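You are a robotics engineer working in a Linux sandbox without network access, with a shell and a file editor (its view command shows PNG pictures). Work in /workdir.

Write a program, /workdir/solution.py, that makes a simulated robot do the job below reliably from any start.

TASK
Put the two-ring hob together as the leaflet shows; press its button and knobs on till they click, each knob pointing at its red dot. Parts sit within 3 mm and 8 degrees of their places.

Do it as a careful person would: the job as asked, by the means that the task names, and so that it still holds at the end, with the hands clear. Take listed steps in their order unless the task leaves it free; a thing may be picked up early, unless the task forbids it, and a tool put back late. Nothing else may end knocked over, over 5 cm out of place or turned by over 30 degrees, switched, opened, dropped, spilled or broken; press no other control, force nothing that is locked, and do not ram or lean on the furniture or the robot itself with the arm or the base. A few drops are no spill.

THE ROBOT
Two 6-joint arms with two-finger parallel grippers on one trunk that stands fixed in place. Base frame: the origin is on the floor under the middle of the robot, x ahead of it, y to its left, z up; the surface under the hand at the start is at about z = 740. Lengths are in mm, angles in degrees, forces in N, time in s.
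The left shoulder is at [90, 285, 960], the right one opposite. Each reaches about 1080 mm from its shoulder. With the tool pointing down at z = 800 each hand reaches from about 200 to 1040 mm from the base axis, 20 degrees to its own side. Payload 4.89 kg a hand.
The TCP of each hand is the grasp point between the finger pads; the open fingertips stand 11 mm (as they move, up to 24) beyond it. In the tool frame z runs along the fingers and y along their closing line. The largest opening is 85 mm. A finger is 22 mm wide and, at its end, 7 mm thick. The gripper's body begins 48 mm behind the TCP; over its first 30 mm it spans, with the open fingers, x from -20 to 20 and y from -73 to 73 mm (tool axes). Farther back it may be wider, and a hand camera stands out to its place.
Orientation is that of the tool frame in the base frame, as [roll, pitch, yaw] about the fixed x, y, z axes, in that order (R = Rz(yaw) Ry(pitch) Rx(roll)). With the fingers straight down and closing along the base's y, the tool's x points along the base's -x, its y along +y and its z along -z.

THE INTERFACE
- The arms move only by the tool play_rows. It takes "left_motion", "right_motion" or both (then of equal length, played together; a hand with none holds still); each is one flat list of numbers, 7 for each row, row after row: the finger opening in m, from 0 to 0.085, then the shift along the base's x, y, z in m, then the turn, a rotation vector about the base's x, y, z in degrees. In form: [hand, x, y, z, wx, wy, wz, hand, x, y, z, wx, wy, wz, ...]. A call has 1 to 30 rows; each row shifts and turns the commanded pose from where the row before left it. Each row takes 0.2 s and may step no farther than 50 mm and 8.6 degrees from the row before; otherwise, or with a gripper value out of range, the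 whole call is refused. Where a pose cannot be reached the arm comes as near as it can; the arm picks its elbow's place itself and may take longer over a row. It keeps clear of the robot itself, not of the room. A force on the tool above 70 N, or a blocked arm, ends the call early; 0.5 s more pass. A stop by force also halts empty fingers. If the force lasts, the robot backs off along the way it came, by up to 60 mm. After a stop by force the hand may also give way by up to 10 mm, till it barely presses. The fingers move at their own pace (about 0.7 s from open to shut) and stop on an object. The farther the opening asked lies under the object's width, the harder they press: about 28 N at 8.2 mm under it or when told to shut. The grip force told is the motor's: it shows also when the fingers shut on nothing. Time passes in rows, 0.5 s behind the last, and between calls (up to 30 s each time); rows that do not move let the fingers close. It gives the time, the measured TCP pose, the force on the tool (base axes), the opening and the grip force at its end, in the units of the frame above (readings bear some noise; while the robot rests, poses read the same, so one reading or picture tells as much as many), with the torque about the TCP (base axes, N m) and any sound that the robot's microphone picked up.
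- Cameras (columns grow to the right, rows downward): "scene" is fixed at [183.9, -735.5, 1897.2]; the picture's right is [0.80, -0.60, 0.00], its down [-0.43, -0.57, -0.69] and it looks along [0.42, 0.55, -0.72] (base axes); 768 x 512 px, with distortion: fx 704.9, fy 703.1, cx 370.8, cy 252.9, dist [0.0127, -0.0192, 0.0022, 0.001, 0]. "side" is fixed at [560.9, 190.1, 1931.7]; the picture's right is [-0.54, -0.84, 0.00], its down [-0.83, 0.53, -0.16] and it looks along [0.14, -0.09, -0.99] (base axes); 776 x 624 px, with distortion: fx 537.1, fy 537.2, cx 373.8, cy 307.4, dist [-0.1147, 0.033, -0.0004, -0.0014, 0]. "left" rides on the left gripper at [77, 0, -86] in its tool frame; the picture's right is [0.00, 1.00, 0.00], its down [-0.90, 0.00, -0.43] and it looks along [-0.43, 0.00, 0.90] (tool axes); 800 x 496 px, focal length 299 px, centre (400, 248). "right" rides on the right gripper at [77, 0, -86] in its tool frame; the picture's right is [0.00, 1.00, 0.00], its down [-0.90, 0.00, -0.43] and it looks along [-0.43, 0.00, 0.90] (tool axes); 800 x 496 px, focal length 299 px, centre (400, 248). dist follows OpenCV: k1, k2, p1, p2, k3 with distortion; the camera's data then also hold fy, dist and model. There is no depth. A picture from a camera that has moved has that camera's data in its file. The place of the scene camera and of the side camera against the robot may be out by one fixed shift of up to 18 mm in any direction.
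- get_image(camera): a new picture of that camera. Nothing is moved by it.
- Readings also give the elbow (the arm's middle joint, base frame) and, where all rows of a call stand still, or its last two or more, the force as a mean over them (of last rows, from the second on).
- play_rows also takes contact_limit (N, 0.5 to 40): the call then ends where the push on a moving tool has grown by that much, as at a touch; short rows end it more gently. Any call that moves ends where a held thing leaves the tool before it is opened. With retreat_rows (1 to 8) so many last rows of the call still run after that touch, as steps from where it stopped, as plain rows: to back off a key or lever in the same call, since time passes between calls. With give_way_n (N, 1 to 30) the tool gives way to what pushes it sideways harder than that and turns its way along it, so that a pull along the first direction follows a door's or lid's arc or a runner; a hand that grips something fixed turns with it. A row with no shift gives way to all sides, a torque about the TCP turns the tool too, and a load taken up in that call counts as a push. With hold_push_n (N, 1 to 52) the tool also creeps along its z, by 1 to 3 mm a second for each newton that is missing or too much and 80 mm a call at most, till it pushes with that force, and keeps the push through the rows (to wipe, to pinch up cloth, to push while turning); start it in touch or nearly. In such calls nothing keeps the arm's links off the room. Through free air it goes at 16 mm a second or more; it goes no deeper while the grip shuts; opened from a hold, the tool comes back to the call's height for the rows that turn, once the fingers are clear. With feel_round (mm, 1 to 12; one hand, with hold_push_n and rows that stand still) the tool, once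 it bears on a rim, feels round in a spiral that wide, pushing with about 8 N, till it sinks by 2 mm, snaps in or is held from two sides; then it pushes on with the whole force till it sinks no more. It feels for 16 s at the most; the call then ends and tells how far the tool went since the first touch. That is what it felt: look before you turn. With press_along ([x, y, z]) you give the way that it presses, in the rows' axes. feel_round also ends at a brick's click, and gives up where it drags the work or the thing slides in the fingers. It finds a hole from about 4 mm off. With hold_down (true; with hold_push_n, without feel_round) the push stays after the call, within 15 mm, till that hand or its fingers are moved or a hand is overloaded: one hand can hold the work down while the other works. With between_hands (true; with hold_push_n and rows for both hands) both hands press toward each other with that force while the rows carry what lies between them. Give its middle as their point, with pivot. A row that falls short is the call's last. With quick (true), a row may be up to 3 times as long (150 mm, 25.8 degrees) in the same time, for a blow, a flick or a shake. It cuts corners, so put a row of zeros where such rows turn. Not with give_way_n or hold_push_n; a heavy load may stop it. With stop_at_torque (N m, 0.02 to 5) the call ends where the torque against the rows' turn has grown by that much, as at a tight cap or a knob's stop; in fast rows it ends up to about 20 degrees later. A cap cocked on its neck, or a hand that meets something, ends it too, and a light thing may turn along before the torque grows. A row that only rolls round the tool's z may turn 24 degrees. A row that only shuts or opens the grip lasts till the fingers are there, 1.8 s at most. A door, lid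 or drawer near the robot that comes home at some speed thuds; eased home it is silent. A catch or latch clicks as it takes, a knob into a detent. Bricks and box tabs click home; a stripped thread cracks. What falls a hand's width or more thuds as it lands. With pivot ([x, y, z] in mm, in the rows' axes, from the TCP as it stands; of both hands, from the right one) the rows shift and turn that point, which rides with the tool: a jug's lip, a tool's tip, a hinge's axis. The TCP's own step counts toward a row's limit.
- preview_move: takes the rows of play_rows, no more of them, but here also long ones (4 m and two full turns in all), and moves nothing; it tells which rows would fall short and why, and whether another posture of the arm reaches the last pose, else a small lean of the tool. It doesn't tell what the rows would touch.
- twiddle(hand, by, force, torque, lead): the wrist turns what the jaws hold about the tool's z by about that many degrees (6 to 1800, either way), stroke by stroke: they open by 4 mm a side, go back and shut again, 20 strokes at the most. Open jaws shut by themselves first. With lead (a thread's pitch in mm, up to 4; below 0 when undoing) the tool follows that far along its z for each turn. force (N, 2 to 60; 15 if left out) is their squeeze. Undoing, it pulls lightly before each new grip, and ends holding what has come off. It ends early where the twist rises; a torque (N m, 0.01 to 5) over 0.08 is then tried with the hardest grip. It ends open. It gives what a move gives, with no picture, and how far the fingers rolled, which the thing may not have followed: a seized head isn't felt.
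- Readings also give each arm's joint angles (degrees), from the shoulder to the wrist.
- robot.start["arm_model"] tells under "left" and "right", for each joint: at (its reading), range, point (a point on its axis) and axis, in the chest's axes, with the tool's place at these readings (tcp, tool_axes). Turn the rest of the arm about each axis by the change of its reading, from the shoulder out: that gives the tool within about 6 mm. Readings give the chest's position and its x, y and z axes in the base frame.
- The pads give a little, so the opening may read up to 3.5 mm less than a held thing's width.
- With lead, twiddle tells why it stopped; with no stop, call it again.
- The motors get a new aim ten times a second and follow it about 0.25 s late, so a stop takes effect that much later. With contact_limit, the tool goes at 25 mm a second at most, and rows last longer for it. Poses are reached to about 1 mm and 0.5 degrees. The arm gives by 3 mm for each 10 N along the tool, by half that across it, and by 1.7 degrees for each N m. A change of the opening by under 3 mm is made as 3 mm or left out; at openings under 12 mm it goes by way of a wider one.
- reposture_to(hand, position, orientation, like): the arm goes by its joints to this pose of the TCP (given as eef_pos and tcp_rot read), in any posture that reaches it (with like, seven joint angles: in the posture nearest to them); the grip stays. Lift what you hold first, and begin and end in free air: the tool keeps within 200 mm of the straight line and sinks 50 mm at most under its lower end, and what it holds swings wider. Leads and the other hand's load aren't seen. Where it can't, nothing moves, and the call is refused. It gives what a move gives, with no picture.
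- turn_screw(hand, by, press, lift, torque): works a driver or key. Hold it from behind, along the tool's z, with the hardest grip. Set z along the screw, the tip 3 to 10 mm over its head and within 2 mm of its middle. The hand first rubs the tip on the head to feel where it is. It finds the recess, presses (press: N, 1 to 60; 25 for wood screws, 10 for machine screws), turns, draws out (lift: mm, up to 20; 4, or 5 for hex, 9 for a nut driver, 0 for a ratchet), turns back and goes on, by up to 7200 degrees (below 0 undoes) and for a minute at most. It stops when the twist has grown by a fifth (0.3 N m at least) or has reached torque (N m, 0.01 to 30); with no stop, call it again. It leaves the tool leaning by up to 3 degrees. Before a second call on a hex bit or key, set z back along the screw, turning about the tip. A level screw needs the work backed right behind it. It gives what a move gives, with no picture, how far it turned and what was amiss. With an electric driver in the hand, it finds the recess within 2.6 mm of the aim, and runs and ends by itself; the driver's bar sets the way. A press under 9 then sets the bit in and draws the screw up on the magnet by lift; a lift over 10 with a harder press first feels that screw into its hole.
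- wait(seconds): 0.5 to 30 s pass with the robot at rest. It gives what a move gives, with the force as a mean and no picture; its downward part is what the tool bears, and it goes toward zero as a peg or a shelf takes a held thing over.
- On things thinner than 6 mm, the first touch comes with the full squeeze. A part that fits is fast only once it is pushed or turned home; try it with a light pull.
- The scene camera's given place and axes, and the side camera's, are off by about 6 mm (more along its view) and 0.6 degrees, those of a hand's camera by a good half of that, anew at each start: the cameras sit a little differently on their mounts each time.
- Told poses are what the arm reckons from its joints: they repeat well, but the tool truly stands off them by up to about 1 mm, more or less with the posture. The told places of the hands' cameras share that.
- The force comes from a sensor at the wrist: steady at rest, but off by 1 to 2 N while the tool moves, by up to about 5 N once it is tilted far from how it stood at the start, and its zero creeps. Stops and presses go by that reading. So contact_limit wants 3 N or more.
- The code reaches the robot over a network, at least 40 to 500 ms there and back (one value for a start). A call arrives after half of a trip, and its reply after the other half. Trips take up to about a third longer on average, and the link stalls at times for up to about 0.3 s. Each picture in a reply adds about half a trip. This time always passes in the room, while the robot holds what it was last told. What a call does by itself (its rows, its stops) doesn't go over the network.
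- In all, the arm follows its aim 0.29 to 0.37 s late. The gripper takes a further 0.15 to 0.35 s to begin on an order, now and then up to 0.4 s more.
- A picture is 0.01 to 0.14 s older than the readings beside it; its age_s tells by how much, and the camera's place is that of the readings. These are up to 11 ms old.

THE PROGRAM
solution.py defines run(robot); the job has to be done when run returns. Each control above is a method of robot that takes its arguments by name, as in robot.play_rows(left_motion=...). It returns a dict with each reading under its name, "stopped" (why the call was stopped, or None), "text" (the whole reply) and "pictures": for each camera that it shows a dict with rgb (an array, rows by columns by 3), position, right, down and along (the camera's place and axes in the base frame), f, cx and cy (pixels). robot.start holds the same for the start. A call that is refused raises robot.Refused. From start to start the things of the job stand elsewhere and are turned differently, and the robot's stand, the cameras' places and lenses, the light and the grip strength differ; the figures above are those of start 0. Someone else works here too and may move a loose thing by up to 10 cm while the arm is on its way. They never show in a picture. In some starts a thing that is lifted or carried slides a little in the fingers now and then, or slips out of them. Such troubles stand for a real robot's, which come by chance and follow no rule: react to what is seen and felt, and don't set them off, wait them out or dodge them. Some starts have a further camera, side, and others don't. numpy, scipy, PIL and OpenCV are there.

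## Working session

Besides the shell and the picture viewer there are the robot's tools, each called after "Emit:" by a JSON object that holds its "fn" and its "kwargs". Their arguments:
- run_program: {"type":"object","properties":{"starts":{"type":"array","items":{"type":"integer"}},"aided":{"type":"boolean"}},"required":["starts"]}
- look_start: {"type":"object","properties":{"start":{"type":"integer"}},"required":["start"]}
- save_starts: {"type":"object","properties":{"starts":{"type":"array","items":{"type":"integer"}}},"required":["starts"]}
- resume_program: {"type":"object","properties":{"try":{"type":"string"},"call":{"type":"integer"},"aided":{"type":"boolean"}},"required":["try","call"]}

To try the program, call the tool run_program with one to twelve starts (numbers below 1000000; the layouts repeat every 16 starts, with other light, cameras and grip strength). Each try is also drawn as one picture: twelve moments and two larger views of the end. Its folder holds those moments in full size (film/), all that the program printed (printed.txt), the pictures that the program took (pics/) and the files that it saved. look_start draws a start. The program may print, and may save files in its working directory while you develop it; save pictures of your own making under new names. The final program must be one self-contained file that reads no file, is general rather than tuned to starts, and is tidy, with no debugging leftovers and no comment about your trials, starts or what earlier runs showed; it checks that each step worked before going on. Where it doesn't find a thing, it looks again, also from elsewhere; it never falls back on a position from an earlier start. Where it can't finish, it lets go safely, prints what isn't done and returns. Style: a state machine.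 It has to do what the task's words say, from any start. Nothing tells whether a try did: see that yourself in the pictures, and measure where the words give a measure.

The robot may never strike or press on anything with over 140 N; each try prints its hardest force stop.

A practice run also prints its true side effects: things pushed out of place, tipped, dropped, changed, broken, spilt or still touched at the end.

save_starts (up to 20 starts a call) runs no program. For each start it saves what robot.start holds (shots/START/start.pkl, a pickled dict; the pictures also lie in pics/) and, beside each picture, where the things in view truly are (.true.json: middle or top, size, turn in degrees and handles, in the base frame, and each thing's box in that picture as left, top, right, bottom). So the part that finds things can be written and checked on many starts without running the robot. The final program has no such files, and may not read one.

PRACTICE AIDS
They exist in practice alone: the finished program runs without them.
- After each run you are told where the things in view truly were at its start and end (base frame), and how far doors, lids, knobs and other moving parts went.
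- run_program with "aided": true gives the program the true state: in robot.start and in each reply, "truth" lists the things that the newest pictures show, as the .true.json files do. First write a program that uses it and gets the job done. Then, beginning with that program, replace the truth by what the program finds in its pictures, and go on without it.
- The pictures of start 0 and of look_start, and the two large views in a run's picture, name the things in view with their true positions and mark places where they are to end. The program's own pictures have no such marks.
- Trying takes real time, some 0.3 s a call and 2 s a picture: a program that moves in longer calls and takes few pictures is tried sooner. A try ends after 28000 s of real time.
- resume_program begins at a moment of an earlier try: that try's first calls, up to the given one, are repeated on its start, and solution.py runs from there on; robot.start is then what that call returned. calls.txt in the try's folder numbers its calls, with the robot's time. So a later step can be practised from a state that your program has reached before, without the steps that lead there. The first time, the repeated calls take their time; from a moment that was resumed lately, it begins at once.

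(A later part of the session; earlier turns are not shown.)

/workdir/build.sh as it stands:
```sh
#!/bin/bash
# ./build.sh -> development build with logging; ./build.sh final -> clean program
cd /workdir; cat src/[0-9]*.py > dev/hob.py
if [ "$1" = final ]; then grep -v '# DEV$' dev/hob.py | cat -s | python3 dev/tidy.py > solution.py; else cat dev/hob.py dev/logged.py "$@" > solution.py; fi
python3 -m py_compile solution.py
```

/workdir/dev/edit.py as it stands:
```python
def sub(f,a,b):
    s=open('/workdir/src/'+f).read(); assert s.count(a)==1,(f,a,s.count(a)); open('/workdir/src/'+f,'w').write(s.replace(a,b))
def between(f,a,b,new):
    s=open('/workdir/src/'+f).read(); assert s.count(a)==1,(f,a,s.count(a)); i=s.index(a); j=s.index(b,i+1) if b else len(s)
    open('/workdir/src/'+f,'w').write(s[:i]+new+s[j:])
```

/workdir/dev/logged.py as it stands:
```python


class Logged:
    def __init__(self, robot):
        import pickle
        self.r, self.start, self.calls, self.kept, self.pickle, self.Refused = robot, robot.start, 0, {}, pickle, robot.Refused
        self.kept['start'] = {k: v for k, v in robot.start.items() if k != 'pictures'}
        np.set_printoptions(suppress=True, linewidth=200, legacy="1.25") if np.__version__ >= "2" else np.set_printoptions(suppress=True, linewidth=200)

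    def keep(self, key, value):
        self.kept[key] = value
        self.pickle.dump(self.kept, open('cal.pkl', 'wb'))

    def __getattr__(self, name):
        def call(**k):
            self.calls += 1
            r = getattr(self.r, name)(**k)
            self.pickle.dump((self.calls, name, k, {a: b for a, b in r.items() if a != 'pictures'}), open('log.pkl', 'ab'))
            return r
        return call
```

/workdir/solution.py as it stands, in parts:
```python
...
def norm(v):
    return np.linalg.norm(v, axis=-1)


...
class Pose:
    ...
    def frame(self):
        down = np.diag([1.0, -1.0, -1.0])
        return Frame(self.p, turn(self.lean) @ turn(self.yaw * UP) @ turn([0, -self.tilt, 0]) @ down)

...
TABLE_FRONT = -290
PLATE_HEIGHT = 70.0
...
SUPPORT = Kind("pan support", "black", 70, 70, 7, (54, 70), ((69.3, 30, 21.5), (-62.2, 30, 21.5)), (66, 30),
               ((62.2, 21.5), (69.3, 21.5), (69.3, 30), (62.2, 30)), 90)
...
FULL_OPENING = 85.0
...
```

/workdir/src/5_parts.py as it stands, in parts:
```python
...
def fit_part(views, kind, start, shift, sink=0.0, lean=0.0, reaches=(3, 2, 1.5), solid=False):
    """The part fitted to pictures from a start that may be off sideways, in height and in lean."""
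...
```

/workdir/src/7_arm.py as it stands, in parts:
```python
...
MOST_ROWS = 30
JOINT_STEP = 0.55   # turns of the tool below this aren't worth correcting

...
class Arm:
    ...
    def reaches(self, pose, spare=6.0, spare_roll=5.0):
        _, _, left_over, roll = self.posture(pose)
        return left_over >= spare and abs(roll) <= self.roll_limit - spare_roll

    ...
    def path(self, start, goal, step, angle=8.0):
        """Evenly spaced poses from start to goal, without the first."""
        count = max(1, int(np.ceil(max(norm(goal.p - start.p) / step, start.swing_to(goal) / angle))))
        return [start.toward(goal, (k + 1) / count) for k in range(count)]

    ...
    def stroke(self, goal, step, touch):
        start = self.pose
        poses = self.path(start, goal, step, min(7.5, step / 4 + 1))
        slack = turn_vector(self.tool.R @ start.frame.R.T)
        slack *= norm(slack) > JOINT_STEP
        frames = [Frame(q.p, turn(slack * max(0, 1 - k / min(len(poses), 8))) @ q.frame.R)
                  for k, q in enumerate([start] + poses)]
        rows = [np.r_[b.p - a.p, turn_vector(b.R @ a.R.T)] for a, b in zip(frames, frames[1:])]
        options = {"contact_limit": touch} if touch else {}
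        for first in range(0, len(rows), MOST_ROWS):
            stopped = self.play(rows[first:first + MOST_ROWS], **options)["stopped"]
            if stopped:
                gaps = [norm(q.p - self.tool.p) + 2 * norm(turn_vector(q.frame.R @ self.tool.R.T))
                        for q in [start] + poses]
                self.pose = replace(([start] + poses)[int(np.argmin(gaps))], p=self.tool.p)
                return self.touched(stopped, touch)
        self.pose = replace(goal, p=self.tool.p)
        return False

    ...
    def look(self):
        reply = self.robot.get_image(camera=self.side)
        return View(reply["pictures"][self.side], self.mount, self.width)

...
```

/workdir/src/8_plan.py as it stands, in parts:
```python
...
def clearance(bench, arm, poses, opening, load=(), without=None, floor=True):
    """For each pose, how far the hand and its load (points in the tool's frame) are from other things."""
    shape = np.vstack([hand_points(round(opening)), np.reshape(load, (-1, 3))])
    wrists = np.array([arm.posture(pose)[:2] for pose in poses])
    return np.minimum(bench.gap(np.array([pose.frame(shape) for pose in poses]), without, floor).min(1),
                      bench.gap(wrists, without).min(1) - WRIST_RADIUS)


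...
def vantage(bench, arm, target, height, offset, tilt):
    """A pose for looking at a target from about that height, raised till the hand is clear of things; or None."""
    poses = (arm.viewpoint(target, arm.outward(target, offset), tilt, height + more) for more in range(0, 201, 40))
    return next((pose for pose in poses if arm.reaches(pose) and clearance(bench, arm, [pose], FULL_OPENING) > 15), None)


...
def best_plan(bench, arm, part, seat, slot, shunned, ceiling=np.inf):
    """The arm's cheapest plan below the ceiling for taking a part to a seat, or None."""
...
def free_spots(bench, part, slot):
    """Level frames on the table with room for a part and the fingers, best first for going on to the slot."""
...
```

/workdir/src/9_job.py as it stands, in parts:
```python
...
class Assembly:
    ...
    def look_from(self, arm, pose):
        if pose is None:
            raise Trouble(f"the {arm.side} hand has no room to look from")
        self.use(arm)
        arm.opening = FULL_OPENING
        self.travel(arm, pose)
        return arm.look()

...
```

```bash
cd /workdir; ls runs/025_start41; python3 dev/sum.py 025 | grep -v "touch at\|NOTE another\|NOTE felt" | cut -c1-200
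```

```text
cal.pkl
calls.txt
dev.txt
film
film.png
log.pkl
pics
printed.txt
solution.py
== 025_start41
[259 #154 large flame ring left yaw -70.0 -80.0 tilt 0 0 cost  :: TROUBLE the left arm stopped in row 6 (left hand): the held thing left the tool; the commanded pose is now the
[275 #167 large flame ring left yaw -70.0 -80.0 tilt 0 0 cost  :: NOTE suspect [795.3 227.6 749.1] 0 1.0 -> [794.9 227.8 749.2] 1 0.9 136
[474 #289 right pan support right yaw 16.59 45.0 tilt 10 10 co ::  seen [-1.1 -1.6 0. ] -26.3 0.22 0.94
[474 #289 right pan support right yaw 16.59 45.0 tilt 10 10 co :: TROUBLE the part is no longer where it was
[490 #302 right pan support right yaw 16.59 45.0 tilt 10 10 co :: NOTE suspect [ 935.4 -394. 765.2] 0 0.94 -> [ 934.7 -393.8 766.3] 0 0.8 392
[555 #338 left knob collar left yaw -150.0 -150.0 tilt 0 0 cos :: TROUBLE the left arm stopped in row 6 (left hand): the held thing left the tool; the commanded pose is now the
[574 #351 left knob collar left yaw -150.0 -150.0 tilt 0 0 cos :: NOTE suspect [661.1 61. 744.3] 0 1.0 -> [660.7 61. 744.3] 178 0.88 84
== 025_start43
[582 #375 right knob right yaw 130.0 313.3 tilt 10 10 cost 4.0 ::  in hand [-2. 1.6 0.6] [-0. 2.8 0. ] 0.89 0.77 34.0
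[631 #406 igniter button left yaw -160.0 -150.0 tilt 0 0 cost  ::  hob [0. 0. 0.] 0.0 0.0
== 025_start44
[338 #211 small flame ring right STAGE yaw 70.0 40.0 tilt 35 3 :: NOTE suspect [ 844.1 -255.6 749.7] 0 0.91 -> [ 844.2 -256. 751.2] 1 0.86 86
[391 #242 large cap left yaw -100.0 -80.0 tilt 20 20 cost 4.99 ::  seen [-1.1 -3.3 0. ] 0.0 0.92 1.0
[668 #424 right knob right yaw 150.0 35.6 tilt 10 10 cost 3.37 ::  seated [ 0.1 0.3 12.5] [ 0.3 0.2 -0. ] -0.21
[690 #436 igniter button left yaw -100.0 -90.0 tilt 0 0 cost 0 ::  seen [ 0.2 -3.6 0. ] 0.0 0.97 1.0
== 025_start45
[518 #267 right pan support right yaw 75.16 134.9 tilt 10 10 c ::  seen [0.8 1.1 0. ] -5.27 0.15 0.99
[518 #267 right pan support right yaw 75.16 134.9 tilt 10 10 c :: TROUBLE the part is no longer where it was
[540 #280 right pan support right yaw 75.16 134.9 tilt 10 10 c :: NOTE suspect [ 805.4 -388.9 765.5] 0 1.0 -> [ 805.4 -389.1 766.5] 0 0.83 430
== 025_start46
[419 #285 left knob collar left yaw -130.0 -150.0 tilt 0 0 cos ::  seen [-0.3 -2.3 0. ] 0.0 0.13 1.0
[419 #285 left knob collar left yaw -130.0 -150.0 tilt 0 0 cos :: TROUBLE the part is no longer where it was
[435 #298 left knob collar left yaw -130.0 -150.0 tilt 0 0 cos :: NOTE suspect [722.6 329.2 744.9] 0 0.99 -> [722.5 329.1 744.4] 179 0.9 89
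== 025_start47
== 025_start48
[199 #111 large burner right yaw 40.0 50.0 tilt 35 35 cost 5.7 :: TROUBLE the right arm stopped in row 3 (right hand): the held thing left the tool; the commanded pose is now t
[216 #124 large burner right yaw 40.0 50.0 tilt 35 35 cost 5.7 :: NOTE suspect [ 919.3 -139.8 760.3] 0 1.0 -> [ 919.7 -140.3 761.3] 2 0.82 149
[398 #233 large cap right STAGE yaw 30.0 70.0 tilt 20 20 cost  ::  hob [0. 0. 0.] 0.0 0.0
[432 #254 large cap right STAGE yaw 30.0 70.0 tilt 20 20 cost  :: NOTE suspect [670.9 305.9 748. ] 0 1.0 -> [670.5 305.2 748.4] 1 0.94 88
[566 #334 right pan support right yaw 45.61 45.2 tilt 10 10 co ::  in hand [-6.2 0.3 2.3] [-3.1 3.2 0. ] 0.87 0.78 8.0
[639 #379 right knob collar right yaw 140.0 150.0 tilt 0 0 cos :: TROUBLE the right arm stopped in row 4 (right hand): the held thing left the tool; the commanded pose is now t
[658 #392 right knob collar right yaw 140.0 150.0 tilt 0 0 cos :: NOTE suspect [674.6 -86.9 744.3] 0 1.0 -> [674.8 -87.3 744.8] 178 0.94 96
[822 #486 igniter button left yaw -160.0 -150.0 tilt 0 0 cost  ::  hob [0. 0. 0.] 0.0 0.0
== 025_start49
[712 #383 left knob left yaw -170.0 -30.4 tilt 10 10 cost 3.62 ::  seated [ 0.3 0. 12.7] [-0.6 0. 0. ] -0.22
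```

```bash
cd /workdir; cat dev/tidy.py; ./build.sh final; awk 'length>120{print FILENAME": "FNR": "length}' solution.py; awk 'length>120 && !/# DEV$/{print FILENAME":"FNR": "$0}' src/*.py; python3 - <<'E'
import ast,re,collections
s=open('solution.py').read();t=ast.parse(s)
names=collections.Counter(re.findall(r'[A-Za-z_]\w*',s))
for n in ast.walk(t):
    if isinstance(n,(ast.FunctionDef,ast.ClassDef)) and names[n.name]<2: print('unused def',n.name)
    if isinstance(n,ast.Name) and isinstance(n.ctx,ast.Store) and names[n.id]<2: print('unused',n.id)
    if isinstance(n,ast.Attribute) and isinstance(n.ctx,ast.Store) and names[n.attr]<2: print('unused attr',n.attr)
    if isinstance(n,ast.alias) and names[(n.asname or n.name).split('.')[-1]]<2: print('unused import',n.name)
for f in ast.walk(t):
    if isinstance(f,ast.FunctionDef):
        loads={n.id for n in ast.walk(f) if isinstance(n,ast.Name) and isinstance(n.ctx,ast.Load)}
        st={n.id for n in ast.walk(f) if isinstance(n,ast.Name) and isinstance(n.ctx,ast.Store)}|{a.arg for a in f.args.args}
        u=st-loads-{'_','self'}
        if u: print(f.name,u)
E
grep -n "reply\b" solution.py
```

```text
"""Normalises blank lines of the concatenated source."""
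import re, sys
lines = [l.rstrip() for l in sys.stdin.read().split("\n")]
out = []
for l in lines:
    out.append(l)
text = "\n".join(out).strip("\n") + "\n"
text = re.sub(r"\n{3,}", "\n\n", text)
# two blank lines round top-level definitions and before section headings
res, lines = [], text.split("\n")
in_def = False
for k, l in enumerate(lines):
    top = bool(l) and not l[0].isspace() and not l.startswith((")", "]"))
    if top and res and res[-1] == "":
        starts = l.startswith(("def ", "class ", "@", "# ----"))
        prev = next(x for x in reversed(res) if x)
        if (starts or in_def) and not prev.startswith("#"):
            res.append("")
    if top:
        in_def = l.startswith(("def ", "class ", "@"))
    res.append(l)
sys.stdout.write("\n".join(res))
solution.py: 784: 121
solution.py: 800: 122
solution.py: 1230: 121
solution.py: 1314: 127
solution.py: 1358: 125
solution.py: 1752: 122
solution.py: 1793: 123
src/5_parts.py:224:     moved = max((fit_part([view], kind, guess, 3, 3, 4, (8, 5, 3, 1.5)) for guess in guesses), key=lambda fit: fit.merit)
src/5_parts.py:240:     return norm((a.frame.p - b.frame.p)[:2]) < 0.85 * (a.kind.radius + b.kind.radius) - 30 * (SUPPORT in (a.kind, b.kind))
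src/8_plan.py:62:     return next((pose for pose in poses if arm.reaches(pose) and clearance(bench, arm, [pose], FULL_OPENING) > 15), None)
src/8_plan.py:146:     spots = bench.hob([(x, y, -PLATE_HEIGHT) for x in range(TABLE_FRONT + 25 + radius, -40, 20) for y in range(-400, 401, 20)])
src/8_plan.py:190:         best = best_plan(bench, arm, part, bench.hob @ slot.seat, slot, shunned, best.cost - 0.5 if best else np.inf) or best
src/9_job.py:376:             view = arm.look() if side is None else self.look_from(arm, vantage(self.bench, arm, part.frame.p, 220, *side))
src/9_job.py:418:         for spot, swing in itertools.product(free_spots(self.bench, plan.part, self.slot), (0, 30, -30, 60, -60, 90, -90)):
unused def __call__
unused def __matmul__
unused def __getitem__
unused def __len__
1052:    def note(self, reply):
1053:        angles = Rotation.from_euler("xyz", reply[self.side + "_tcp_rot"], degrees=True)
1054:        self.tool = Frame(vec(*reply[self.side + "_eef_pos"]), angles.as_matrix())
1056:        self.width = reply[self.side + "_gripper_width"]
1057:        self.sounds += str(reply.get("heard", ""))
1058:        return reply
1156:        reply = self.robot.get_image(camera=self.side)
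1157:        return View(reply["pictures"][self.side], self.mount, self.width)
```

```bash
cd /workdir; python3 - <<'E'
import sys; sys.path.insert(0,'dev')
from edit import sub,between
sub('5_parts.py','''    moved = max((fit_part([view], kind, guess, 3, 3, 4, (8, 5, 3, 1.5)) for guess in guesses), key=lambda fit: fit.merit)
''','''    fits = [fit_part([view], kind, guess, 3, 3, 4, (8, 5, 3, 1.5)) for guess in guesses]
    moved = max(fits, key=lambda fit: fit.merit)
''')
sub('5_parts.py','''    return norm((a.frame.p - b.frame.p)[:2]) < 0.85 * (a.kind.radius + b.kind.radius) - 30 * (SUPPORT in (a.kind, b.kind))
''','''    """Whether two parts seem to stand too close together for both to be real."""
    least = 0.85 * (a.kind.radius + b.kind.radius) - 30 * (SUPPORT in (a.kind, b.kind))
    return norm((a.frame.p - b.frame.p)[:2]) < least
''')
sub('8_plan.py','''    return next((pose for pose in poses if arm.reaches(pose) and clearance(bench, arm, [pose], FULL_OPENING) > 15), None)
''','''    clear = (pose for pose in poses if arm.reaches(pose) and clearance(bench, arm, [pose], FULL_OPENING) > 15)
    return next(clear, None)
''')
sub('8_plan.py','''    spots = bench.hob([(x, y, -PLATE_HEIGHT) for x in range(TABLE_FRONT + 25 + radius, -40, 20) for y in range(-400, 401, 20)])
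''','''    spots = bench.hob([(x, y, -PLATE_HEIGHT)
                       for x in range(TABLE_FRONT + 25 + radius, -40, 20) for y in range(-400, 401, 20)])
''')
sub('8_plan.py','''        best = best_plan(bench, arm, part, bench.hob @ slot.seat, slot, shunned, best.cost - 0.5 if best else np.inf) or best
''','''        ceiling = best.cost - 0.5 if best else np.inf
        best = best_plan(bench, arm, part, bench.hob @ slot.seat, slot, shunned, ceiling) or best
''')
sub('9_job.py','''            view = arm.look() if side is None else self.look_from(arm, vantage(self.bench, arm, part.frame.p, 220, *side))
''','''            view = self.look_from(arm, vantage(self.bench, arm, part.frame.p, 220, *side)) if side else arm.look()
''')
sub('9_job.py','''        for spot, swing in itertools.product(free_spots(self.bench, plan.part, self.slot), (0, 30, -30, 60, -60, 90, -90)):
''','''        spots = free_spots(self.bench, plan.part, self.slot)
        for spot, swing in itertools.product(spots, (0, 30, -30, 60, -60, 90, -90)):
''')
sub('7_arm.py','JOINT_STEP = 0.55   # turns of the tool below this aren\'t worth correcting','LEAST_TURN = 0.55   # turns of the tool below this aren\'t worth correcting')
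sub('7_arm.py','> JOINT_STEP','> LEAST_TURN')
E
./build.sh final; awk 'length>120{print FILENAME": "FNR": "length}' solution.py; wc -l solution.py; ./build.sh; rm -rf src_v3; cp -r src src_v3
```

```text
1832 solution.py
```

Emit:
{"fn": "run_program", "kwargs": {"starts": [50,51,52,53,54,55,56,57,58,59,60,61]}}

```text
start 50: the program ran to its end; ended at 1142 s after 672 calls; force stops 0; side effects: none; picture: runs/026_start50/film.png
truly, at the start (base frame, mm): drip dish middle [715.0, 261.0, 747.0], turned 79.0 degrees; large burner middle [943.0, -289.0, 753.0], turned -147.0 degrees; large flame ring middle [885.0, 223.0, 747.0], turned 147.0 degrees; large burner cap middle [783.0, -320.0, 747.0], turned -159.0 degrees; pan support middle [964.0, 357.0, 775.0], turned -92.0 degrees; knob collar middle [706.0, 67.0, 744.0], turned -33.0 degrees; drip dish middle [721.0, -482.0, 747.0], turned -145.0 degrees; small burner middle [1008.0, 236.0, 753.0], turned 106.0 degrees; small flame ring middle [707.0, -160.0, 747.0], turned -172.0 degrees; small burner cap middle [728.0, 389.0, 747.0], turned -162.0 degrees; pan support middle [889.0, -448.0, 775.0], turned -92.0 degrees; knob collar middle [667.0, -326.0, 744.0], turned 53.0 degrees; gas knob middle [630.0, -20.0, 754.0], turned -29.0 degrees; gas knob middle [701.0, -225.0, 754.0], turned -4.0 degrees; igniter button middle [713.0, -96.0, 748.0], turned 60.0 degrees; two-ring hob middle [872.0, -45.0, 786.0], turned -90.0 degrees
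truly, at the end (base frame, mm): drip dish middle [888.0, 51.0, 817.0], turned 67.0 degrees; large burner middle [889.0, 52.0, 827.0], turned -160.0 degrees; large flame ring middle [888.0, 52.0, 843.0], turned 137.0 degrees; large burner cap middle [888.0, 52.0, 852.0], turned -139.0 degrees; pan support middle [889.0, 51.0, 837.0], turned -90.0 degrees; knob collar middle [784.0, 27.0, 814.0], turned -33.0 degrees; drip dish middle [888.0, -140.0, 817.0], turned -124.0 degrees; small burner middle [888.0, -141.0, 827.0], turned 96.0 degrees; small flame ring middle [888.0, -140.0, 843.0], turned 31.0 degrees; small burner cap middle [888.0, -140.0, 852.0], turned 147.0 degrees; pan support middle [888.0, -140.0, 837.0], turned -90.0 degrees; knob collar middle [785.0, -117.0, 814.0], turned 78.0 degrees; gas knob middle [784.0, 27.0, 833.0], turned -90.0 degrees; gas knob middle [784.0, -117.0, 833.0], turned -91.0 degrees; igniter button middle [784.0, -45.0, 819.0], turned 72.0 degrees; spray face middle [830.0, 680.0, 833.0], turned -90.0 degrees
left drip dish: the left arm stopped in row 4 (left hand): the held thing left the tool; the commanded pose is now the measured one
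large burner: the right arm stopped in row 5 (right hand): the held thing left the tool; the commanded pose is now the measured one
small flame ring: the right arm stopped in row 4 (right hand): the held thing left the tool; the commanded pose is now the measured one
small flame ring: the left arm stopped in row 5 (left hand): the held thing left the tool; the commanded pose is now the measured one
small flame ring: the right arm stopped in row 4 (right hand): the held thing left the tool; the commanded pose is now the measured one
small cap: the part is no longer where it was
left pan support: the left arm stopped in row 6 (left hand): the held thing left the tool; the commanded pose is now the measured one
The hob is put together.

start 51: the program ran to its end; ended at 693 s after 430 calls; force stops 0; side effects: none; picture: runs/026_start51/film.png
truly, at the start (base frame, mm): drip dish middle [737.0, 498.0, 747.0], turned 122.0 degrees; large burner middle [956.0, -274.0, 753.0], turned 77.0 degrees; large flame ring middle [759.0, 301.0, 747.0], turned -123.0 degrees; large burner cap middle [704.0, -253.0, 747.0], turned 114.0 degrees; pan support middle [1023.0, 347.0, 775.0], turned -28.0 degrees; knob collar middle [694.0, -112.0, 744.0], turned 59.0 degrees; drip dish middle [751.0, -406.0, 747.0], turned -86.0 degrees; small burner middle [864.0, 256.0, 753.0], turned 34.0 degrees; small flame ring middle [812.0, -274.0, 747.0], turned 143.0 degrees; small burner cap middle [673.0, 189.0, 747.0], turned -147.0 degrees; pan support middle [1006.0, -423.0, 775.0], turned -111.0 degrees; knob collar middle [640.0, -417.0, 744.0], turned 115.0 degrees; gas knob middle [697.0, 5.0, 754.0], turned -72.0 degrees; gas knob middle [624.0, -98.0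, 754.0], turned 158.0 degrees; igniter button middle [639.0, 17.0, 748.0], turned 57.0 degrees; scrap tin middle [920.0, 565.0, 752.0], turned -90.0 degrees
truly, at the end (base frame, mm): drip dish middle [889.0, 102.0, 817.0], turned 89.0 degrees; large burner middle [888.0, 101.0, 827.0], turned 97.0 degrees; large flame ring middle [889.0, 101.0, 843.0], turned -133.0 degrees; large burner cap middle [888.0, 100.0, 852.0], turned 144.0 degrees; pan support middle [888.0, 101.0, 837.0], turned 0.0 degrees; knob collar middle [785.0, 77.0, 814.0], turned 73.0 degrees; drip dish middle [889.0, -91.0, 817.0], turned -66.0 degrees; small burner middle [888.0, -91.0, 827.0], turned 14.0 degrees; small flame ring middle [888.0, -90.0, 843.0], turned 153.0 degrees; small burner cap middle [888.0, -90.0, 852.0], turned -167.0 degrees; pan support middle [888.0, -91.0, 837.0], turned -90.0 degrees; knob collar middle [784.0, -67.0, 814.0], turned 146.0 degrees; gas knob middle [784.0, 77.0, 833.0], turned -90.0 degrees; gas knob middle [784.0, -67.0, 833.0], turned -91.0 degrees; igniter button middle [784.0, 5.0, 819.0], turned 68.0 degrees
The hob is put together.

start 52: the program ran to its end; ended at 1043 s after 508 calls; force stops 0; side effects: none; picture: runs/026_start52/film.png
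truly, at the start (base frame, mm): drip dish middle [669.0, 304.0, 747.0], turned 110.0 degrees; large burner middle [850.0, -292.0, 753.0], turned -152.0 degrees; large flame ring middle [912.0, 207.0, 747.0], turned -70.0 degrees; large burner cap middle [693.0, -346.0, 747.0], turned -103.0 degrees; pan support middle [848.0, 346.0, 775.0], turned -95.0 degrees; knob collar middle [695.0, 115.0, 744.0], turned -54.0 degrees; drip dish middle [684.0, -460.0, 747.0], turned -84.0 degrees; small burner middle [1079.0, 333.0, 753.0], turned -146.0 degrees; small flame ring middle [838.0, -474.0, 747.0], turned 101.0 degrees; small burner cap middle [644.0, 19.0, 747.0], turned -95.0 degrees; pan support middle [1049.0, -373.0, 775.0], turned -105.0 degrees; knob collar middle [665.0, -254.0, 744.0], turned 75.0 degrees; gas knob middle [712.0, 14.0, 754.0], turned 39.0 degrees; gas knob middle [678.0, -160.0, 754.0], turned -40.0 degrees; igniter button middle [666.0, -80.0, 748.0], turned 112.0 degrees
truly, at the end (base frame, mm): drip dish middle [888.0, 50.0, 817.0], turned 100.0 degrees; large burner middle [888.0, 51.0, 827.0], turned -140.0 degrees; large flame ring middle [888.0, 51.0, 843.0], turned -34.0 degrees; large burner cap middle [888.0, 51.0, 852.0], turned -72.0 degrees; pan support middle [888.0, 51.0, 837.0], turned -89.0 degrees; knob collar middle [785.0, 27.0, 814.0], turned -53.0 degrees; drip dish middle [888.0, -141.0, 817.0], turned -64.0 degrees; small burner middle [888.0, -141.0, 827.0], turned -177.0 degrees; small flame ring middle [888.0, -141.0, 843.0], turned 116.0 degrees; small burner cap middle [888.0, -141.0, 852.0], turned -116.0 degrees; pan support middle [887.0, -141.0, 837.0], turned -90.0 degrees; knob collar middle [785.0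, -117.0, 814.0], turned 84.0 degrees; gas knob middle [784.0, 27.0, 833.0], turned -87.0 degrees; gas knob middle [784.0, -117.0, 833.0], turned -90.0 degrees; igniter button middle [784.0, -45.0, 819.0], turned 118.0 degrees; spray face middle [830.0, 680.0, 833.0], turned -90.0 degrees
large burner: the right arm stopped in row 5 (right hand): the held thing left the tool; the commanded pose is now the measured one
large flame ring: the left arm stopped in row 4 (left hand): the held thing left the tool; the commanded pose is now the measured one
large flame ring: the left arm stopped in row 4 (left hand): the held thing left the tool; the commanded pose is now the measured one
The hob is put together.

start 53: the program ran to its end; ended at 714 s after 429 calls; force stops 0; side effects: none; picture: runs/026_start53/film.png
truly, at the start (base frame, mm): drip dish middle [617.0, 270.0, 747.0], turned -104.0 degrees; large burner middle [841.0, -284.0, 753.0], turned -80.0 degrees; large flame ring middle [912.0, 319.0, 747.0], turned 43.0 degrees; large burner cap middle [573.0, -324.0, 747.0], turned -91.0 degrees; pan support middle [783.0, 319.0, 775.0], turned 93.0 degrees; knob collar middle [644.0, 414.0, 744.0], turned -160.0 degrees; drip dish middle [597.0, -442.0, 747.0], turned -86.0 degrees; small burner middle [862.0, 192.0, 753.0], turned 142.0 degrees; small flame ring middle [739.0, -285.0, 747.0], turned -83.0 degrees; small burner cap middle [543.0, -66.0, 747.0], turned -39.0 degrees; pan support middle [781.0, -424.0, 775.0], turned 84.0 degrees; knob collar middle [598.0, -255.0, 744.0], turned 6.0 degrees; gas knob middle [611.0, -29.0, 754.0], turned -88.0 degrees; gas knob middle [600.0, -136.0, 754.0], turned 62.0 degrees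; igniter button middle [569.0, 87.0, 748.0], turned 71.0 degrees; two-ring hob middle [772.0, -45.0, 786.0], turned -90.0 degrees
truly, at the end (base frame, mm): drip dish middle [788.0, 52.0, 817.0], turned -114.0 degrees; large burner middle [788.0, 52.0, 827.0], turned -60.0 degrees; large flame ring middle [788.0, 51.0, 843.0], turned 24.0 degrees; large burner cap middle [788.0, 52.0, 852.0], turned -62.0 degrees; pan support middle [789.0, 51.0, 837.0], turned 90.0 degrees; knob collar middle [685.0, 27.0, 814.0], turned 174.0 degrees; drip dish middle [789.0, -141.0, 817.0], turned -66.0 degrees; small burner middle [789.0, -141.0, 827.0], turned 127.0 degrees; small flame ring middle [789.0, -140.0, 843.0], turned -73.0 degrees; small burner cap middle [789.0, -141.0, 852.0], turned -59.0 degrees; pan support middle [789.0, -140.0, 837.0], turned 90.0 degrees; knob collar middle [684.0, -116.0, 814.0], turned 16.0 degrees; gas knob middle [684.0, 27.0, 833.0], turned -93.0 degrees; gas knob middle [684.0, -117.0, 833.0], turned -90.0 degrees; igniter button middle [684.0, -45.0, 819.0], turned 68.0 degrees; spray face middle [730.0, 680.0, 833.0], turned -90.0 degrees
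left pan support: the part is no longer where it was
The hob is put together.

start 54: the program ran to its end; ended at 676 s after 447 calls; force stops 0; side effects: none; picture: runs/026_start54/film.png
truly, at the start (base frame, mm): drip dish middle [604.0, 486.0, 747.0], turned -157.0 degrees; large burner middle [874.0, -266.0, 753.0], turned 31.0 degrees; large flame ring middle [659.0, 355.0, 747.0], turned -110.0 degrees; large burner cap middle [544.0, -234.0, 747.0], turned -58.0 degrees; pan support middle [805.0, 452.0, 775.0], turned -87.0 degrees; knob collar middle [478.0, 142.0, 744.0], turned 0.0 degrees; drip dish middle [592.0, -353.0, 747.0], turned -177.0 degrees; small burner middle [855.0, 315.0, 753.0], turned 100.0 degrees; small flame ring middle [763.0, -216.0, 747.0], turned -9.0 degrees; small burner cap middle [555.0, 225.0, 747.0], turned 25.0 degrees; pan support middle [748.0, -337.0, 775.0], turned -91.0 degrees; knob collar middle [550.0, -135.0, 744.0], turned -19.0 degrees; gas knob middle [565.0, 113.0, 754.0], turned 176.0 degrees; gas knob middle [523.0, -46.0, 754.0], turned 149.0 degrees; igniter button middle [516.0, 38.0, 748.0], turned 30.0 degrees; two-ring hob middle [721.0, 55.0, 786.0], turned -90.0 degrees
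truly, at the end (base frame, mm): drip dish middle [739.0, 151.0, 817.0], turned 174.0 degrees; large burner middle [739.0, 151.0, 827.0], turned 60.0 degrees; large flame ring middle [739.0, 151.0, 843.0], turned -126.0 degrees; large burner cap middle [739.0, 150.0, 852.0], turned -28.0 degrees; pan support middle [738.0, 151.0, 837.0], turned -89.0 degrees; knob collar middle [634.0, 126.0, 814.0], turned -6.0 degrees; drip dish middle [739.0, -41.0, 817.0], turned -157.0 degrees; small burner middle [738.0, -42.0, 827.0], turned 70.0 degrees; small flame ring middle [738.0, -41.0, 843.0], turned 1.0 degrees; small burner cap middle [738.0, -41.0, 852.0], turned 5.0 degrees; pan support middle [739.0, -40.0, 837.0], turned -90.0 degrees; knob collar middle [635.0, -17.0, 814.0], turned -19.0 degrees; gas knob middle [634.0, 127.0, 833.0], turned -90.0 degrees; gas knob middle [634.0, -17.0, 833.0], turned -90.0 degrees; igniter button middle [634.0, 55.0, 819.0], turned 38.0 degrees; spray face middle [680.0, 780.0, 833.0], turned -90.0 degrees
The hob is put together.

start 55: the program ran to its end; ended at 659 s after 418 calls; force stops 0; side effects: none; picture: runs/026_start55/film.png
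truly, at the start (base frame, mm): drip dish middle [603.0, 424.0, 747.0], turned -84.0 degrees; large burner middle [772.0, -315.0, 753.0], turned -86.0 degrees; large flame ring middle [579.0, 169.0, 747.0], turned -45.0 degrees; large burner cap middle [675.0, -312.0, 747.0], turned -81.0 degrees; pan support middle [886.0, 291.0, 775.0], turned 13.0 degrees; knob collar middle [704.0, 185.0, 744.0], turned -160.0 degrees; drip dish middle [627.0, -448.0, 747.0], turned -126.0 degrees; small burner middle [672.0, 305.0, 753.0], turned -87.0 degrees; small flame ring middle [589.0, -190.0, 747.0], turned -61.0 degrees; small burner cap middle [714.0, 403.0, 747.0], turned 26.0 degrees; pan support middle [832.0, -442.0, 775.0], turned -176.0 degrees; knob collar middle [868.0, -327.0, 744.0], turned 66.0 degrees; gas knob middle [614.0, 19.0, 754.0], turned -97.0 degrees; gas knob middle [550.0, -121.0, 754.0], turned 88.0 degrees; igniter button middle [606.0, -72.0, 748.0], turned -154.0 degrees; two-ring hob middle [771.0, -45.0, 786.0], turned -90.0 degrees
truly, at the end (base frame, mm): drip dish middle [788.0, 51.0, 817.0], turned -114.0 degrees; large burner middle [788.0, 51.0, 827.0], turned -66.0 degrees; large flame ring middle [788.0, 51.0, 843.0], turned -46.0 degrees; large burner cap middle [789.0, 51.0, 852.0], turned -62.0 degrees; pan support middle [789.0, 51.0, 837.0], turned 1.0 degrees; knob collar middle [684.0, 27.0, 814.0], turned 159.0 degrees; drip dish middle [788.0, -141.0, 817.0], turned -107.0 degrees; small burner middle [789.0, -141.0, 827.0], turned -118.0 degrees; small flame ring middle [788.0, -140.0, 843.0], turned -61.0 degrees; small burner cap middle [788.0, -141.0, 852.0], turned -4.0 degrees; pan support middle [788.0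, -140.0, 837.0], turned 180.0 degrees; knob collar middle [684.0, -118.0, 814.0], turned 97.0 degrees; gas knob middle [684.0, 27.0, 833.0], turned -90.0 degrees; gas knob middle [684.0, -117.0, 833.0], turned -93.0 degrees; igniter button middle [684.0, -45.0, 819.0], turned -139.0 degrees; spray face middle [730.0, 680.0, 833.0], turned -90.0 degrees
The hob is put together.

start 56: the program ran to its end; ended at 670 s after 423 calls; force stops 0; side effects: none; picture: runs/026_start56/film.png
truly, at the start (base frame, mm): drip dish middle [637.0, 327.0, 747.0], turned 31.0 degrees; large burner middle [916.0, -348.0, 753.0], turned -62.0 degrees; large flame ring middle [578.0, 149.0, 747.0], turned 69.0 degrees; large burner cap middle [674.0, -339.0, 747.0], turned 13.0 degrees; pan support middle [998.0, 304.0, 775.0], turned -97.0 degrees; knob collar middle [721.0, 159.0, 744.0], turned -117.0 degrees; drip dish middle [750.0, -476.0, 747.0], turned -78.0 degrees; small burner middle [917.0, 173.0, 753.0], turned 99.0 degrees; small flame ring middle [596.0, -223.0, 747.0], turned 10.0 degrees; small burner cap middle [830.0, 195.0, 747.0], turned 53.0 degrees; pan support middle [941.0, -499.0, 775.0], turned -113.0 degrees; knob collar middle [615.0, -440.0, 744.0], turned 100.0 degrees; gas knob middle [610.0, 51.0, 754.0], turned 128.0 degrees; gas knob middle [637.0, -141.0, 754.0], turned 64.0 degrees; igniter button middle [664.0, 46.0, 748.0], turned 174.0 degrees; two-ring hob middle [822.0, -95.0, 786.0], turned -90.0 degrees
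truly, at the end (base frame, mm): drip dish middle [837.0, 2.0, 817.0], turned 12.0 degrees; large burner middle [838.0, 2.0, 827.0], turned -42.0 degrees; large flame ring middle [839.0, 2.0, 843.0], turned 69.0 degrees; large burner cap middle [838.0, 2.0, 852.0], turned 33.0 degrees; pan support middle [838.0, 2.0, 837.0], turned -89.0 degrees; knob collar middle [734.0, -23.0, 814.0], turned -128.0 degrees; drip dish middle [838.0, -191.0, 817.0], turned -58.0 degrees; small burner middle [838.0, -191.0, 827.0], turned 80.0 degrees; small flame ring middle [838.0, -190.0, 843.0], turned -2.0 degrees; small burner cap middle [839.0, -190.0, 852.0], turned 33.0 degrees; pan support middle [839.0, -190.0, 837.0], turned -90.0 degrees; knob collar middle [734.0, -166.0, 814.0], turned 121.0 degrees; gas knob middle [734.0, -23.0, 833.0], turned -94.0 degrees; gas knob middle [734.0, -167.0, 833.0], turned -90.0 degrees; igniter button middle [734.0, -95.0, 819.0], turned 159.0 degrees; spray face middle [780.0, 630.0, 833.0], turned -90.0 degrees
The hob is put together.

start 57: the program ran to its end; ended at 744 s after 444 calls; force stops 0; side effects: none; picture: runs/026_start57/film.png
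truly, at the start (base frame, mm): drip dish middle [693.0, 393.0, 747.0], turned -170.0 degrees; large burner middle [886.0, -301.0, 753.0], turned -178.0 degrees; large flame ring middle [795.0, 227.0, 747.0], turned 21.0 degrees; large burner cap middle [733.0, -288.0, 747.0], turned 158.0 degrees; pan support middle [953.0, 348.0, 775.0], turned -82.0 degrees; knob collar middle [583.0, 98.0, 744.0], turned 170.0 degrees; drip dish middle [638.0, -440.0, 747.0], turned -152.0 degrees; small burner middle [618.0, 236.0, 753.0], turned 156.0 degrees; small flame ring middle [650.0, -117.0, 747.0], turned -105.0 degrees; small burner cap middle [694.0, 251.0, 747.0], turned -4.0 degrees; pan support middle [859.0, -446.0, 775.0], turned -118.0 degrees; knob collar middle [626.0, -236.0, 744.0], turned -9.0 degrees; gas knob middle [613.0, -32.0, 754.0], turned 4.0 degrees; gas knob middle [578.0, -167.0, 754.0], turned -146.0 degrees; igniter button middle [670.0, -179.0, 748.0], turned 146.0 degrees; two-ring hob middle [821.0, -45.0, 786.0], turned -90.0 degrees
truly, at the end (base frame, mm): drip dish middle [837.0, 51.0, 817.0], turned 171.0 degrees; large burner middle [838.0, 51.0, 827.0], turned -160.0 degrees; large flame ring middle [838.0, 51.0, 843.0], turned 10.0 degrees; large burner cap middle [838.0, 52.0, 852.0], turned 178.0 degrees; pan support middle [837.0, 51.0, 837.0], turned -90.0 degrees; knob collar middle [734.0, 27.0, 814.0], turned 175.0 degrees; drip dish middle [838.0, -141.0, 817.0], turned -133.0 degrees; small burner middle [838.0, -141.0, 827.0], turned 125.0 degrees; small flame ring middle [838.0, -141.0, 843.0], turned -115.0 degrees; small burner cap middle [838.0, -141.0, 852.0], turned -35.0 degrees; pan support middle [839.0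, -140.0, 837.0], turned -90.0 degrees; knob collar middle [734.0, -117.0, 814.0], turned -3.0 degrees; gas knob middle [734.0, 27.0, 833.0], turned -89.0 degrees; gas knob middle [734.0, -117.0, 833.0], turned -90.0 degrees; igniter button middle [734.0, -45.0, 819.0], turned 162.0 degrees; spray face middle [780.0, 680.0, 833.0], turned -90.0 degrees
large flame ring: the fingers didn't close on the part as planned
large flame ring: the part is no longer where it was
The hob is put together.

start 58: the program ran to its end; ended at 868 s after 471 calls; force stops 0; side effects: none; picture: runs/026_start58/film.png
truly, at the start (base frame, mm): drip dish middle [696.0, 236.0, 747.0], turned 175.0 degrees; large burner middle [1021.0, -356.0, 753.0], turned -178.0 degrees; large flame ring middle [886.0, 158.0, 747.0], turned 78.0 degrees; large burner cap middle [752.0, -361.0, 747.0], turned -148.0 degrees; pan support middle [879.0, 311.0, 775.0], turned -87.0 degrees; knob collar middle [669.0, 20.0, 744.0], turned -114.0 degrees; drip dish middle [684.0, -493.0, 747.0], turned -81.0 degrees; small burner middle [969.0, 151.0, 753.0], turned 61.0 degrees; small flame ring middle [897.0, -361.0, 747.0], turned -176.0 degrees; small burner cap middle [701.0, 107.0, 747.0], turned -2.0 degrees; pan support middle [986.0, -501.0, 775.0], turned 16.0 degrees; knob collar middle [677.0, -194.0, 744.0], turned 169.0 degrees; gas knob middle [619.0, -43.0, 754.0], turned 92.0 degrees; gas knob middle [651.0, -118.0, 754.0], turned 112.0 degrees; igniter button middle [701.0, -93.0, 748.0], turned 69.0 degrees
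truly, at the end (base frame, mm): drip dish middle [888.0, 1.0, 817.0], turned 165.0 degrees; large burner middle [888.0, 1.0, 827.0], turned -158.0 degrees; large flame ring middle [888.0, 1.0, 843.0], turned 68.0 degrees; large burner cap middle [887.0, 1.0, 852.0], turned -127.0 degrees; pan support middle [888.0, 1.0, 837.0], turned -90.0 degrees; knob collar middle [784.0, -23.0, 814.0], turned -114.0 degrees; drip dish middle [888.0, -191.0, 817.0], turned -64.0 degrees; small burner middle [888.0, -191.0, 827.0], turned 31.0 degrees; small flame ring middle [888.0, -191.0, 843.0], turned -172.0 degrees; small burner cap middle [888.0, -191.0, 852.0], turned -22.0 degrees; pan support middle [888.0, -191.0, 837.0], turned 0.0 degrees; knob collar middle [784.0, -166.0, 814.0], turned 164.0 degrees; gas knob middle [784.0, -23.0, 833.0], turned -91.0 degrees; gas knob middle [784.0, -167.0, 833.0], turned -91.0 degrees; igniter button middle [784.0, -95.0, 819.0], turned 63.0 degrees; spray face middle [830.0, 630.0, 833.0], turned -90.0 degrees
The hob is put together.

start 59: the program ran to its end; ended at 661 s after 416 calls; force stops 0; side effects: none; picture: runs/026_start59/film.png
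truly, at the start (base frame, mm): drip dish middle [597.0, 369.0, 747.0], turned -173.0 degrees; large burner middle [795.0, -361.0, 753.0], turned -100.0 degrees; large flame ring middle [774.0, 155.0, 747.0], turned -6.0 degrees; large burner cap middle [514.0, -365.0, 747.0], turned -21.0 degrees; pan support middle [845.0, 296.0, 775.0], turned -91.0 degrees; knob collar middle [539.0, -42.0, 744.0], turned -108.0 degrees; drip dish middle [612.0, -521.0, 747.0], turned 162.0 degrees; small burner middle [670.0, 180.0, 753.0], turned -149.0 degrees; small flame ring middle [656.0, -394.0, 747.0], turned 18.0 degrees; small burner cap middle [518.0, 43.0, 747.0], turned 122.0 degrees; pan support middle [781.0, -493.0, 775.0], turned 100.0 degrees; knob collar middle [558.0, -203.0, 744.0], turned -78.0 degrees; gas knob middle [475.0, -103.0, 754.0], turned 28.0 degrees; gas knob middle [497.0, -185.0, 754.0], turned 87.0 degrees; igniter button middle [556.0, -127.0, 748.0], turned 106.0 degrees; two-ring hob middle [721.0, -95.0, 786.0], turned -90.0 degrees
truly, at the end (base frame, mm): drip dish middle [738.0, 1.0, 817.0], turned 157.0 degrees; large burner middle [738.0, 1.0, 827.0], turned -69.0 degrees; large flame ring middle [738.0, 1.0, 843.0], turned -17.0 degrees; large burner cap middle [738.0, 0.0, 852.0], turned 8.0 degrees; pan support middle [738.0, 1.0, 837.0], turned -90.0 degrees; knob collar middle [634.0, -24.0, 814.0], turned -107.0 degrees; drip dish middle [738.0, -191.0, 817.0], turned -168.0 degrees; small burner middle [738.0, -190.0, 827.0], turned 180.0 degrees; small flame ring middle [738.0, -191.0, 843.0], turned 38.0 degrees; small burner cap middle [738.0, -190.0, 852.0], turned 92.0 degrees; pan support middle [738.0, -191.0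, 837.0], turned 90.0 degrees; knob collar middle [635.0, -167.0, 814.0], turned -79.0 degrees; gas knob middle [634.0, -23.0, 833.0], turned -90.0 degrees; gas knob middle [634.0, -167.0, 833.0], turned -90.0 degrees; igniter button middle [634.0, -95.0, 819.0], turned 112.0 degrees; spray face middle [680.0, 630.0, 833.0], turned -90.0 degrees
The hob is put together.

start 60: the program ran to its end; ended at 664 s after 435 calls; force stops 0; side effects: none; picture: runs/026_start60/film.png
truly, at the start (base frame, mm): drip dish middle [744.0, 412.0, 747.0], turned -91.0 degrees; large burner middle [876.0, -260.0, 753.0], turned 93.0 degrees; large flame ring middle [920.0, 259.0, 747.0], turned -88.0 degrees; large burner cap middle [746.0, -254.0, 747.0], turned -110.0 degrees; pan support middle [939.0, 406.0, 775.0], turned -97.0 degrees; knob collar middle [655.0, 208.0, 744.0], turned -56.0 degrees; drip dish middle [697.0, -400.0, 747.0], turned -95.0 degrees; small burner middle [1013.0, 259.0, 753.0], turned 109.0 degrees; small flame ring middle [1026.0, -247.0, 747.0], turned -144.0 degrees; small burner cap middle [813.0, 239.0, 747.0], turned 170.0 degrees; pan support middle [894.0, -400.0, 775.0], turned -115.0 degrees; knob collar middle [718.0, -89.0, 744.0], turned 173.0 degrees; gas knob middle [706.0, 94.0, 754.0], turned -122.0 degrees; gas knob middle [651.0, -148.0, 754.0], turned 23.0 degrees; igniter button middle [670.0, -37.0, 748.0], turned -91.0 degrees
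truly, at the end (base frame, mm): drip dish middle [888.0, 101.0, 817.0], turned -111.0 degrees; large burner middle [888.0, 101.0, 827.0], turned 112.0 degrees; large flame ring middle [889.0, 101.0, 843.0], turned -98.0 degrees; large burner cap middle [889.0, 100.0, 852.0], turned -80.0 degrees; pan support middle [888.0, 101.0, 837.0], turned -90.0 degrees; knob collar middle [785.0, 77.0, 814.0], turned -67.0 degrees; drip dish middle [888.0, -91.0, 817.0], turned -75.0 degrees; small burner middle [888.0, -91.0, 827.0], turned 90.0 degrees; small flame ring middle [888.0, -92.0, 843.0], turned -135.0 degrees; small burner cap middle [888.0, -92.0, 852.0], turned 170.0 degrees; pan support middle [888.0, -90.0, 837.0], turned -90.0 degrees; knob collar middle [784.0, -67.0, 814.0], turned 174.0 degrees; gas knob middle [784.0, 77.0, 833.0], turned -91.0 degrees; gas knob middle [784.0, -67.0, 833.0], turned -90.0 degrees; igniter button middle [784.0, 5.0, 819.0], turned -75.0 degrees
small flame ring: the part is no longer where it was
The hob is put together.

start 61: the program ran to its end; ended at 732 s after 449 calls; force stops 0; side effects: none; picture: runs/026_start61/film.png
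truly, at the start (base frame, mm): drip dish middle [531.0, 438.0, 747.0], turned 154.0 degrees; large burner middle [728.0, -267.0, 753.0], turned -15.0 degrees; large flame ring middle [852.0, 301.0, 747.0], turned 7.0 degrees; large burner cap middle [503.0, -189.0, 747.0], turned 90.0 degrees; pan support middle [726.0, 380.0, 775.0], turned -84.0 degrees; knob collar middle [640.0, 262.0, 744.0], turned 66.0 degrees; drip dish middle [566.0, -370.0, 747.0], turned -85.0 degrees; small burner middle [740.0, 243.0, 753.0], turned 89.0 degrees; small flame ring middle [874.0, -263.0, 747.0], turned 177.0 degrees; small burner cap middle [531.0, 247.0, 747.0], turned -152.0 degrees; pan support middle [759.0, -420.0, 775.0], turned 30.0 degrees; knob collar middle [624.0, -254.0, 744.0], turned 38.0 degrees; gas knob middle [548.0, 137.0, 754.0], turned -11.0 degrees; gas knob middle [562.0, -10.0, 754.0], turned -93.0 degrees; igniter button middle [502.0, 60.0, 748.0], turned -48.0 degrees; two-ring hob middle [721.0, 5.0, 786.0], turned -90.0 degrees
truly, at the end (base frame, mm): drip dish middle [738.0, 101.0, 817.0], turned 137.0 degrees; large burner middle [738.0, 101.0, 827.0], turned 5.0 degrees; large flame ring middle [738.0, 100.0, 843.0], turned -13.0 degrees; large burner cap middle [738.0, 100.0, 852.0], turned 119.0 degrees; pan support middle [738.0, 101.0, 837.0], turned -90.0 degrees; knob collar middle [634.0, 78.0, 814.0], turned 46.0 degrees; drip dish middle [738.0, -91.0, 817.0], turned -66.0 degrees; small burner middle [738.0, -91.0, 827.0], turned 69.0 degrees; small flame ring middle [738.0, -91.0, 843.0], turned -162.0 degrees; small burner cap middle [738.0, -91.0, 852.0], turned 178.0 degrees; pan support middle [739.0, -90.0, 837.0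], turned 90.0 degrees; knob collar middle [633.0, -67.0, 814.0], turned 58.0 degrees; gas knob middle [634.0, 77.0, 833.0], turned -89.0 degrees; gas knob middle [634.0, -67.0, 833.0], turned -87.0 degrees; igniter button middle [634.0, 5.0, 819.0], turned -42.0 degrees; spray face middle [680.0, 730.0, 833.0], turned -90.0 degrees
left drip dish: the fingers didn't close on the part as planned
left drip dish: the part is no longer where it was
The hob is put together.
```

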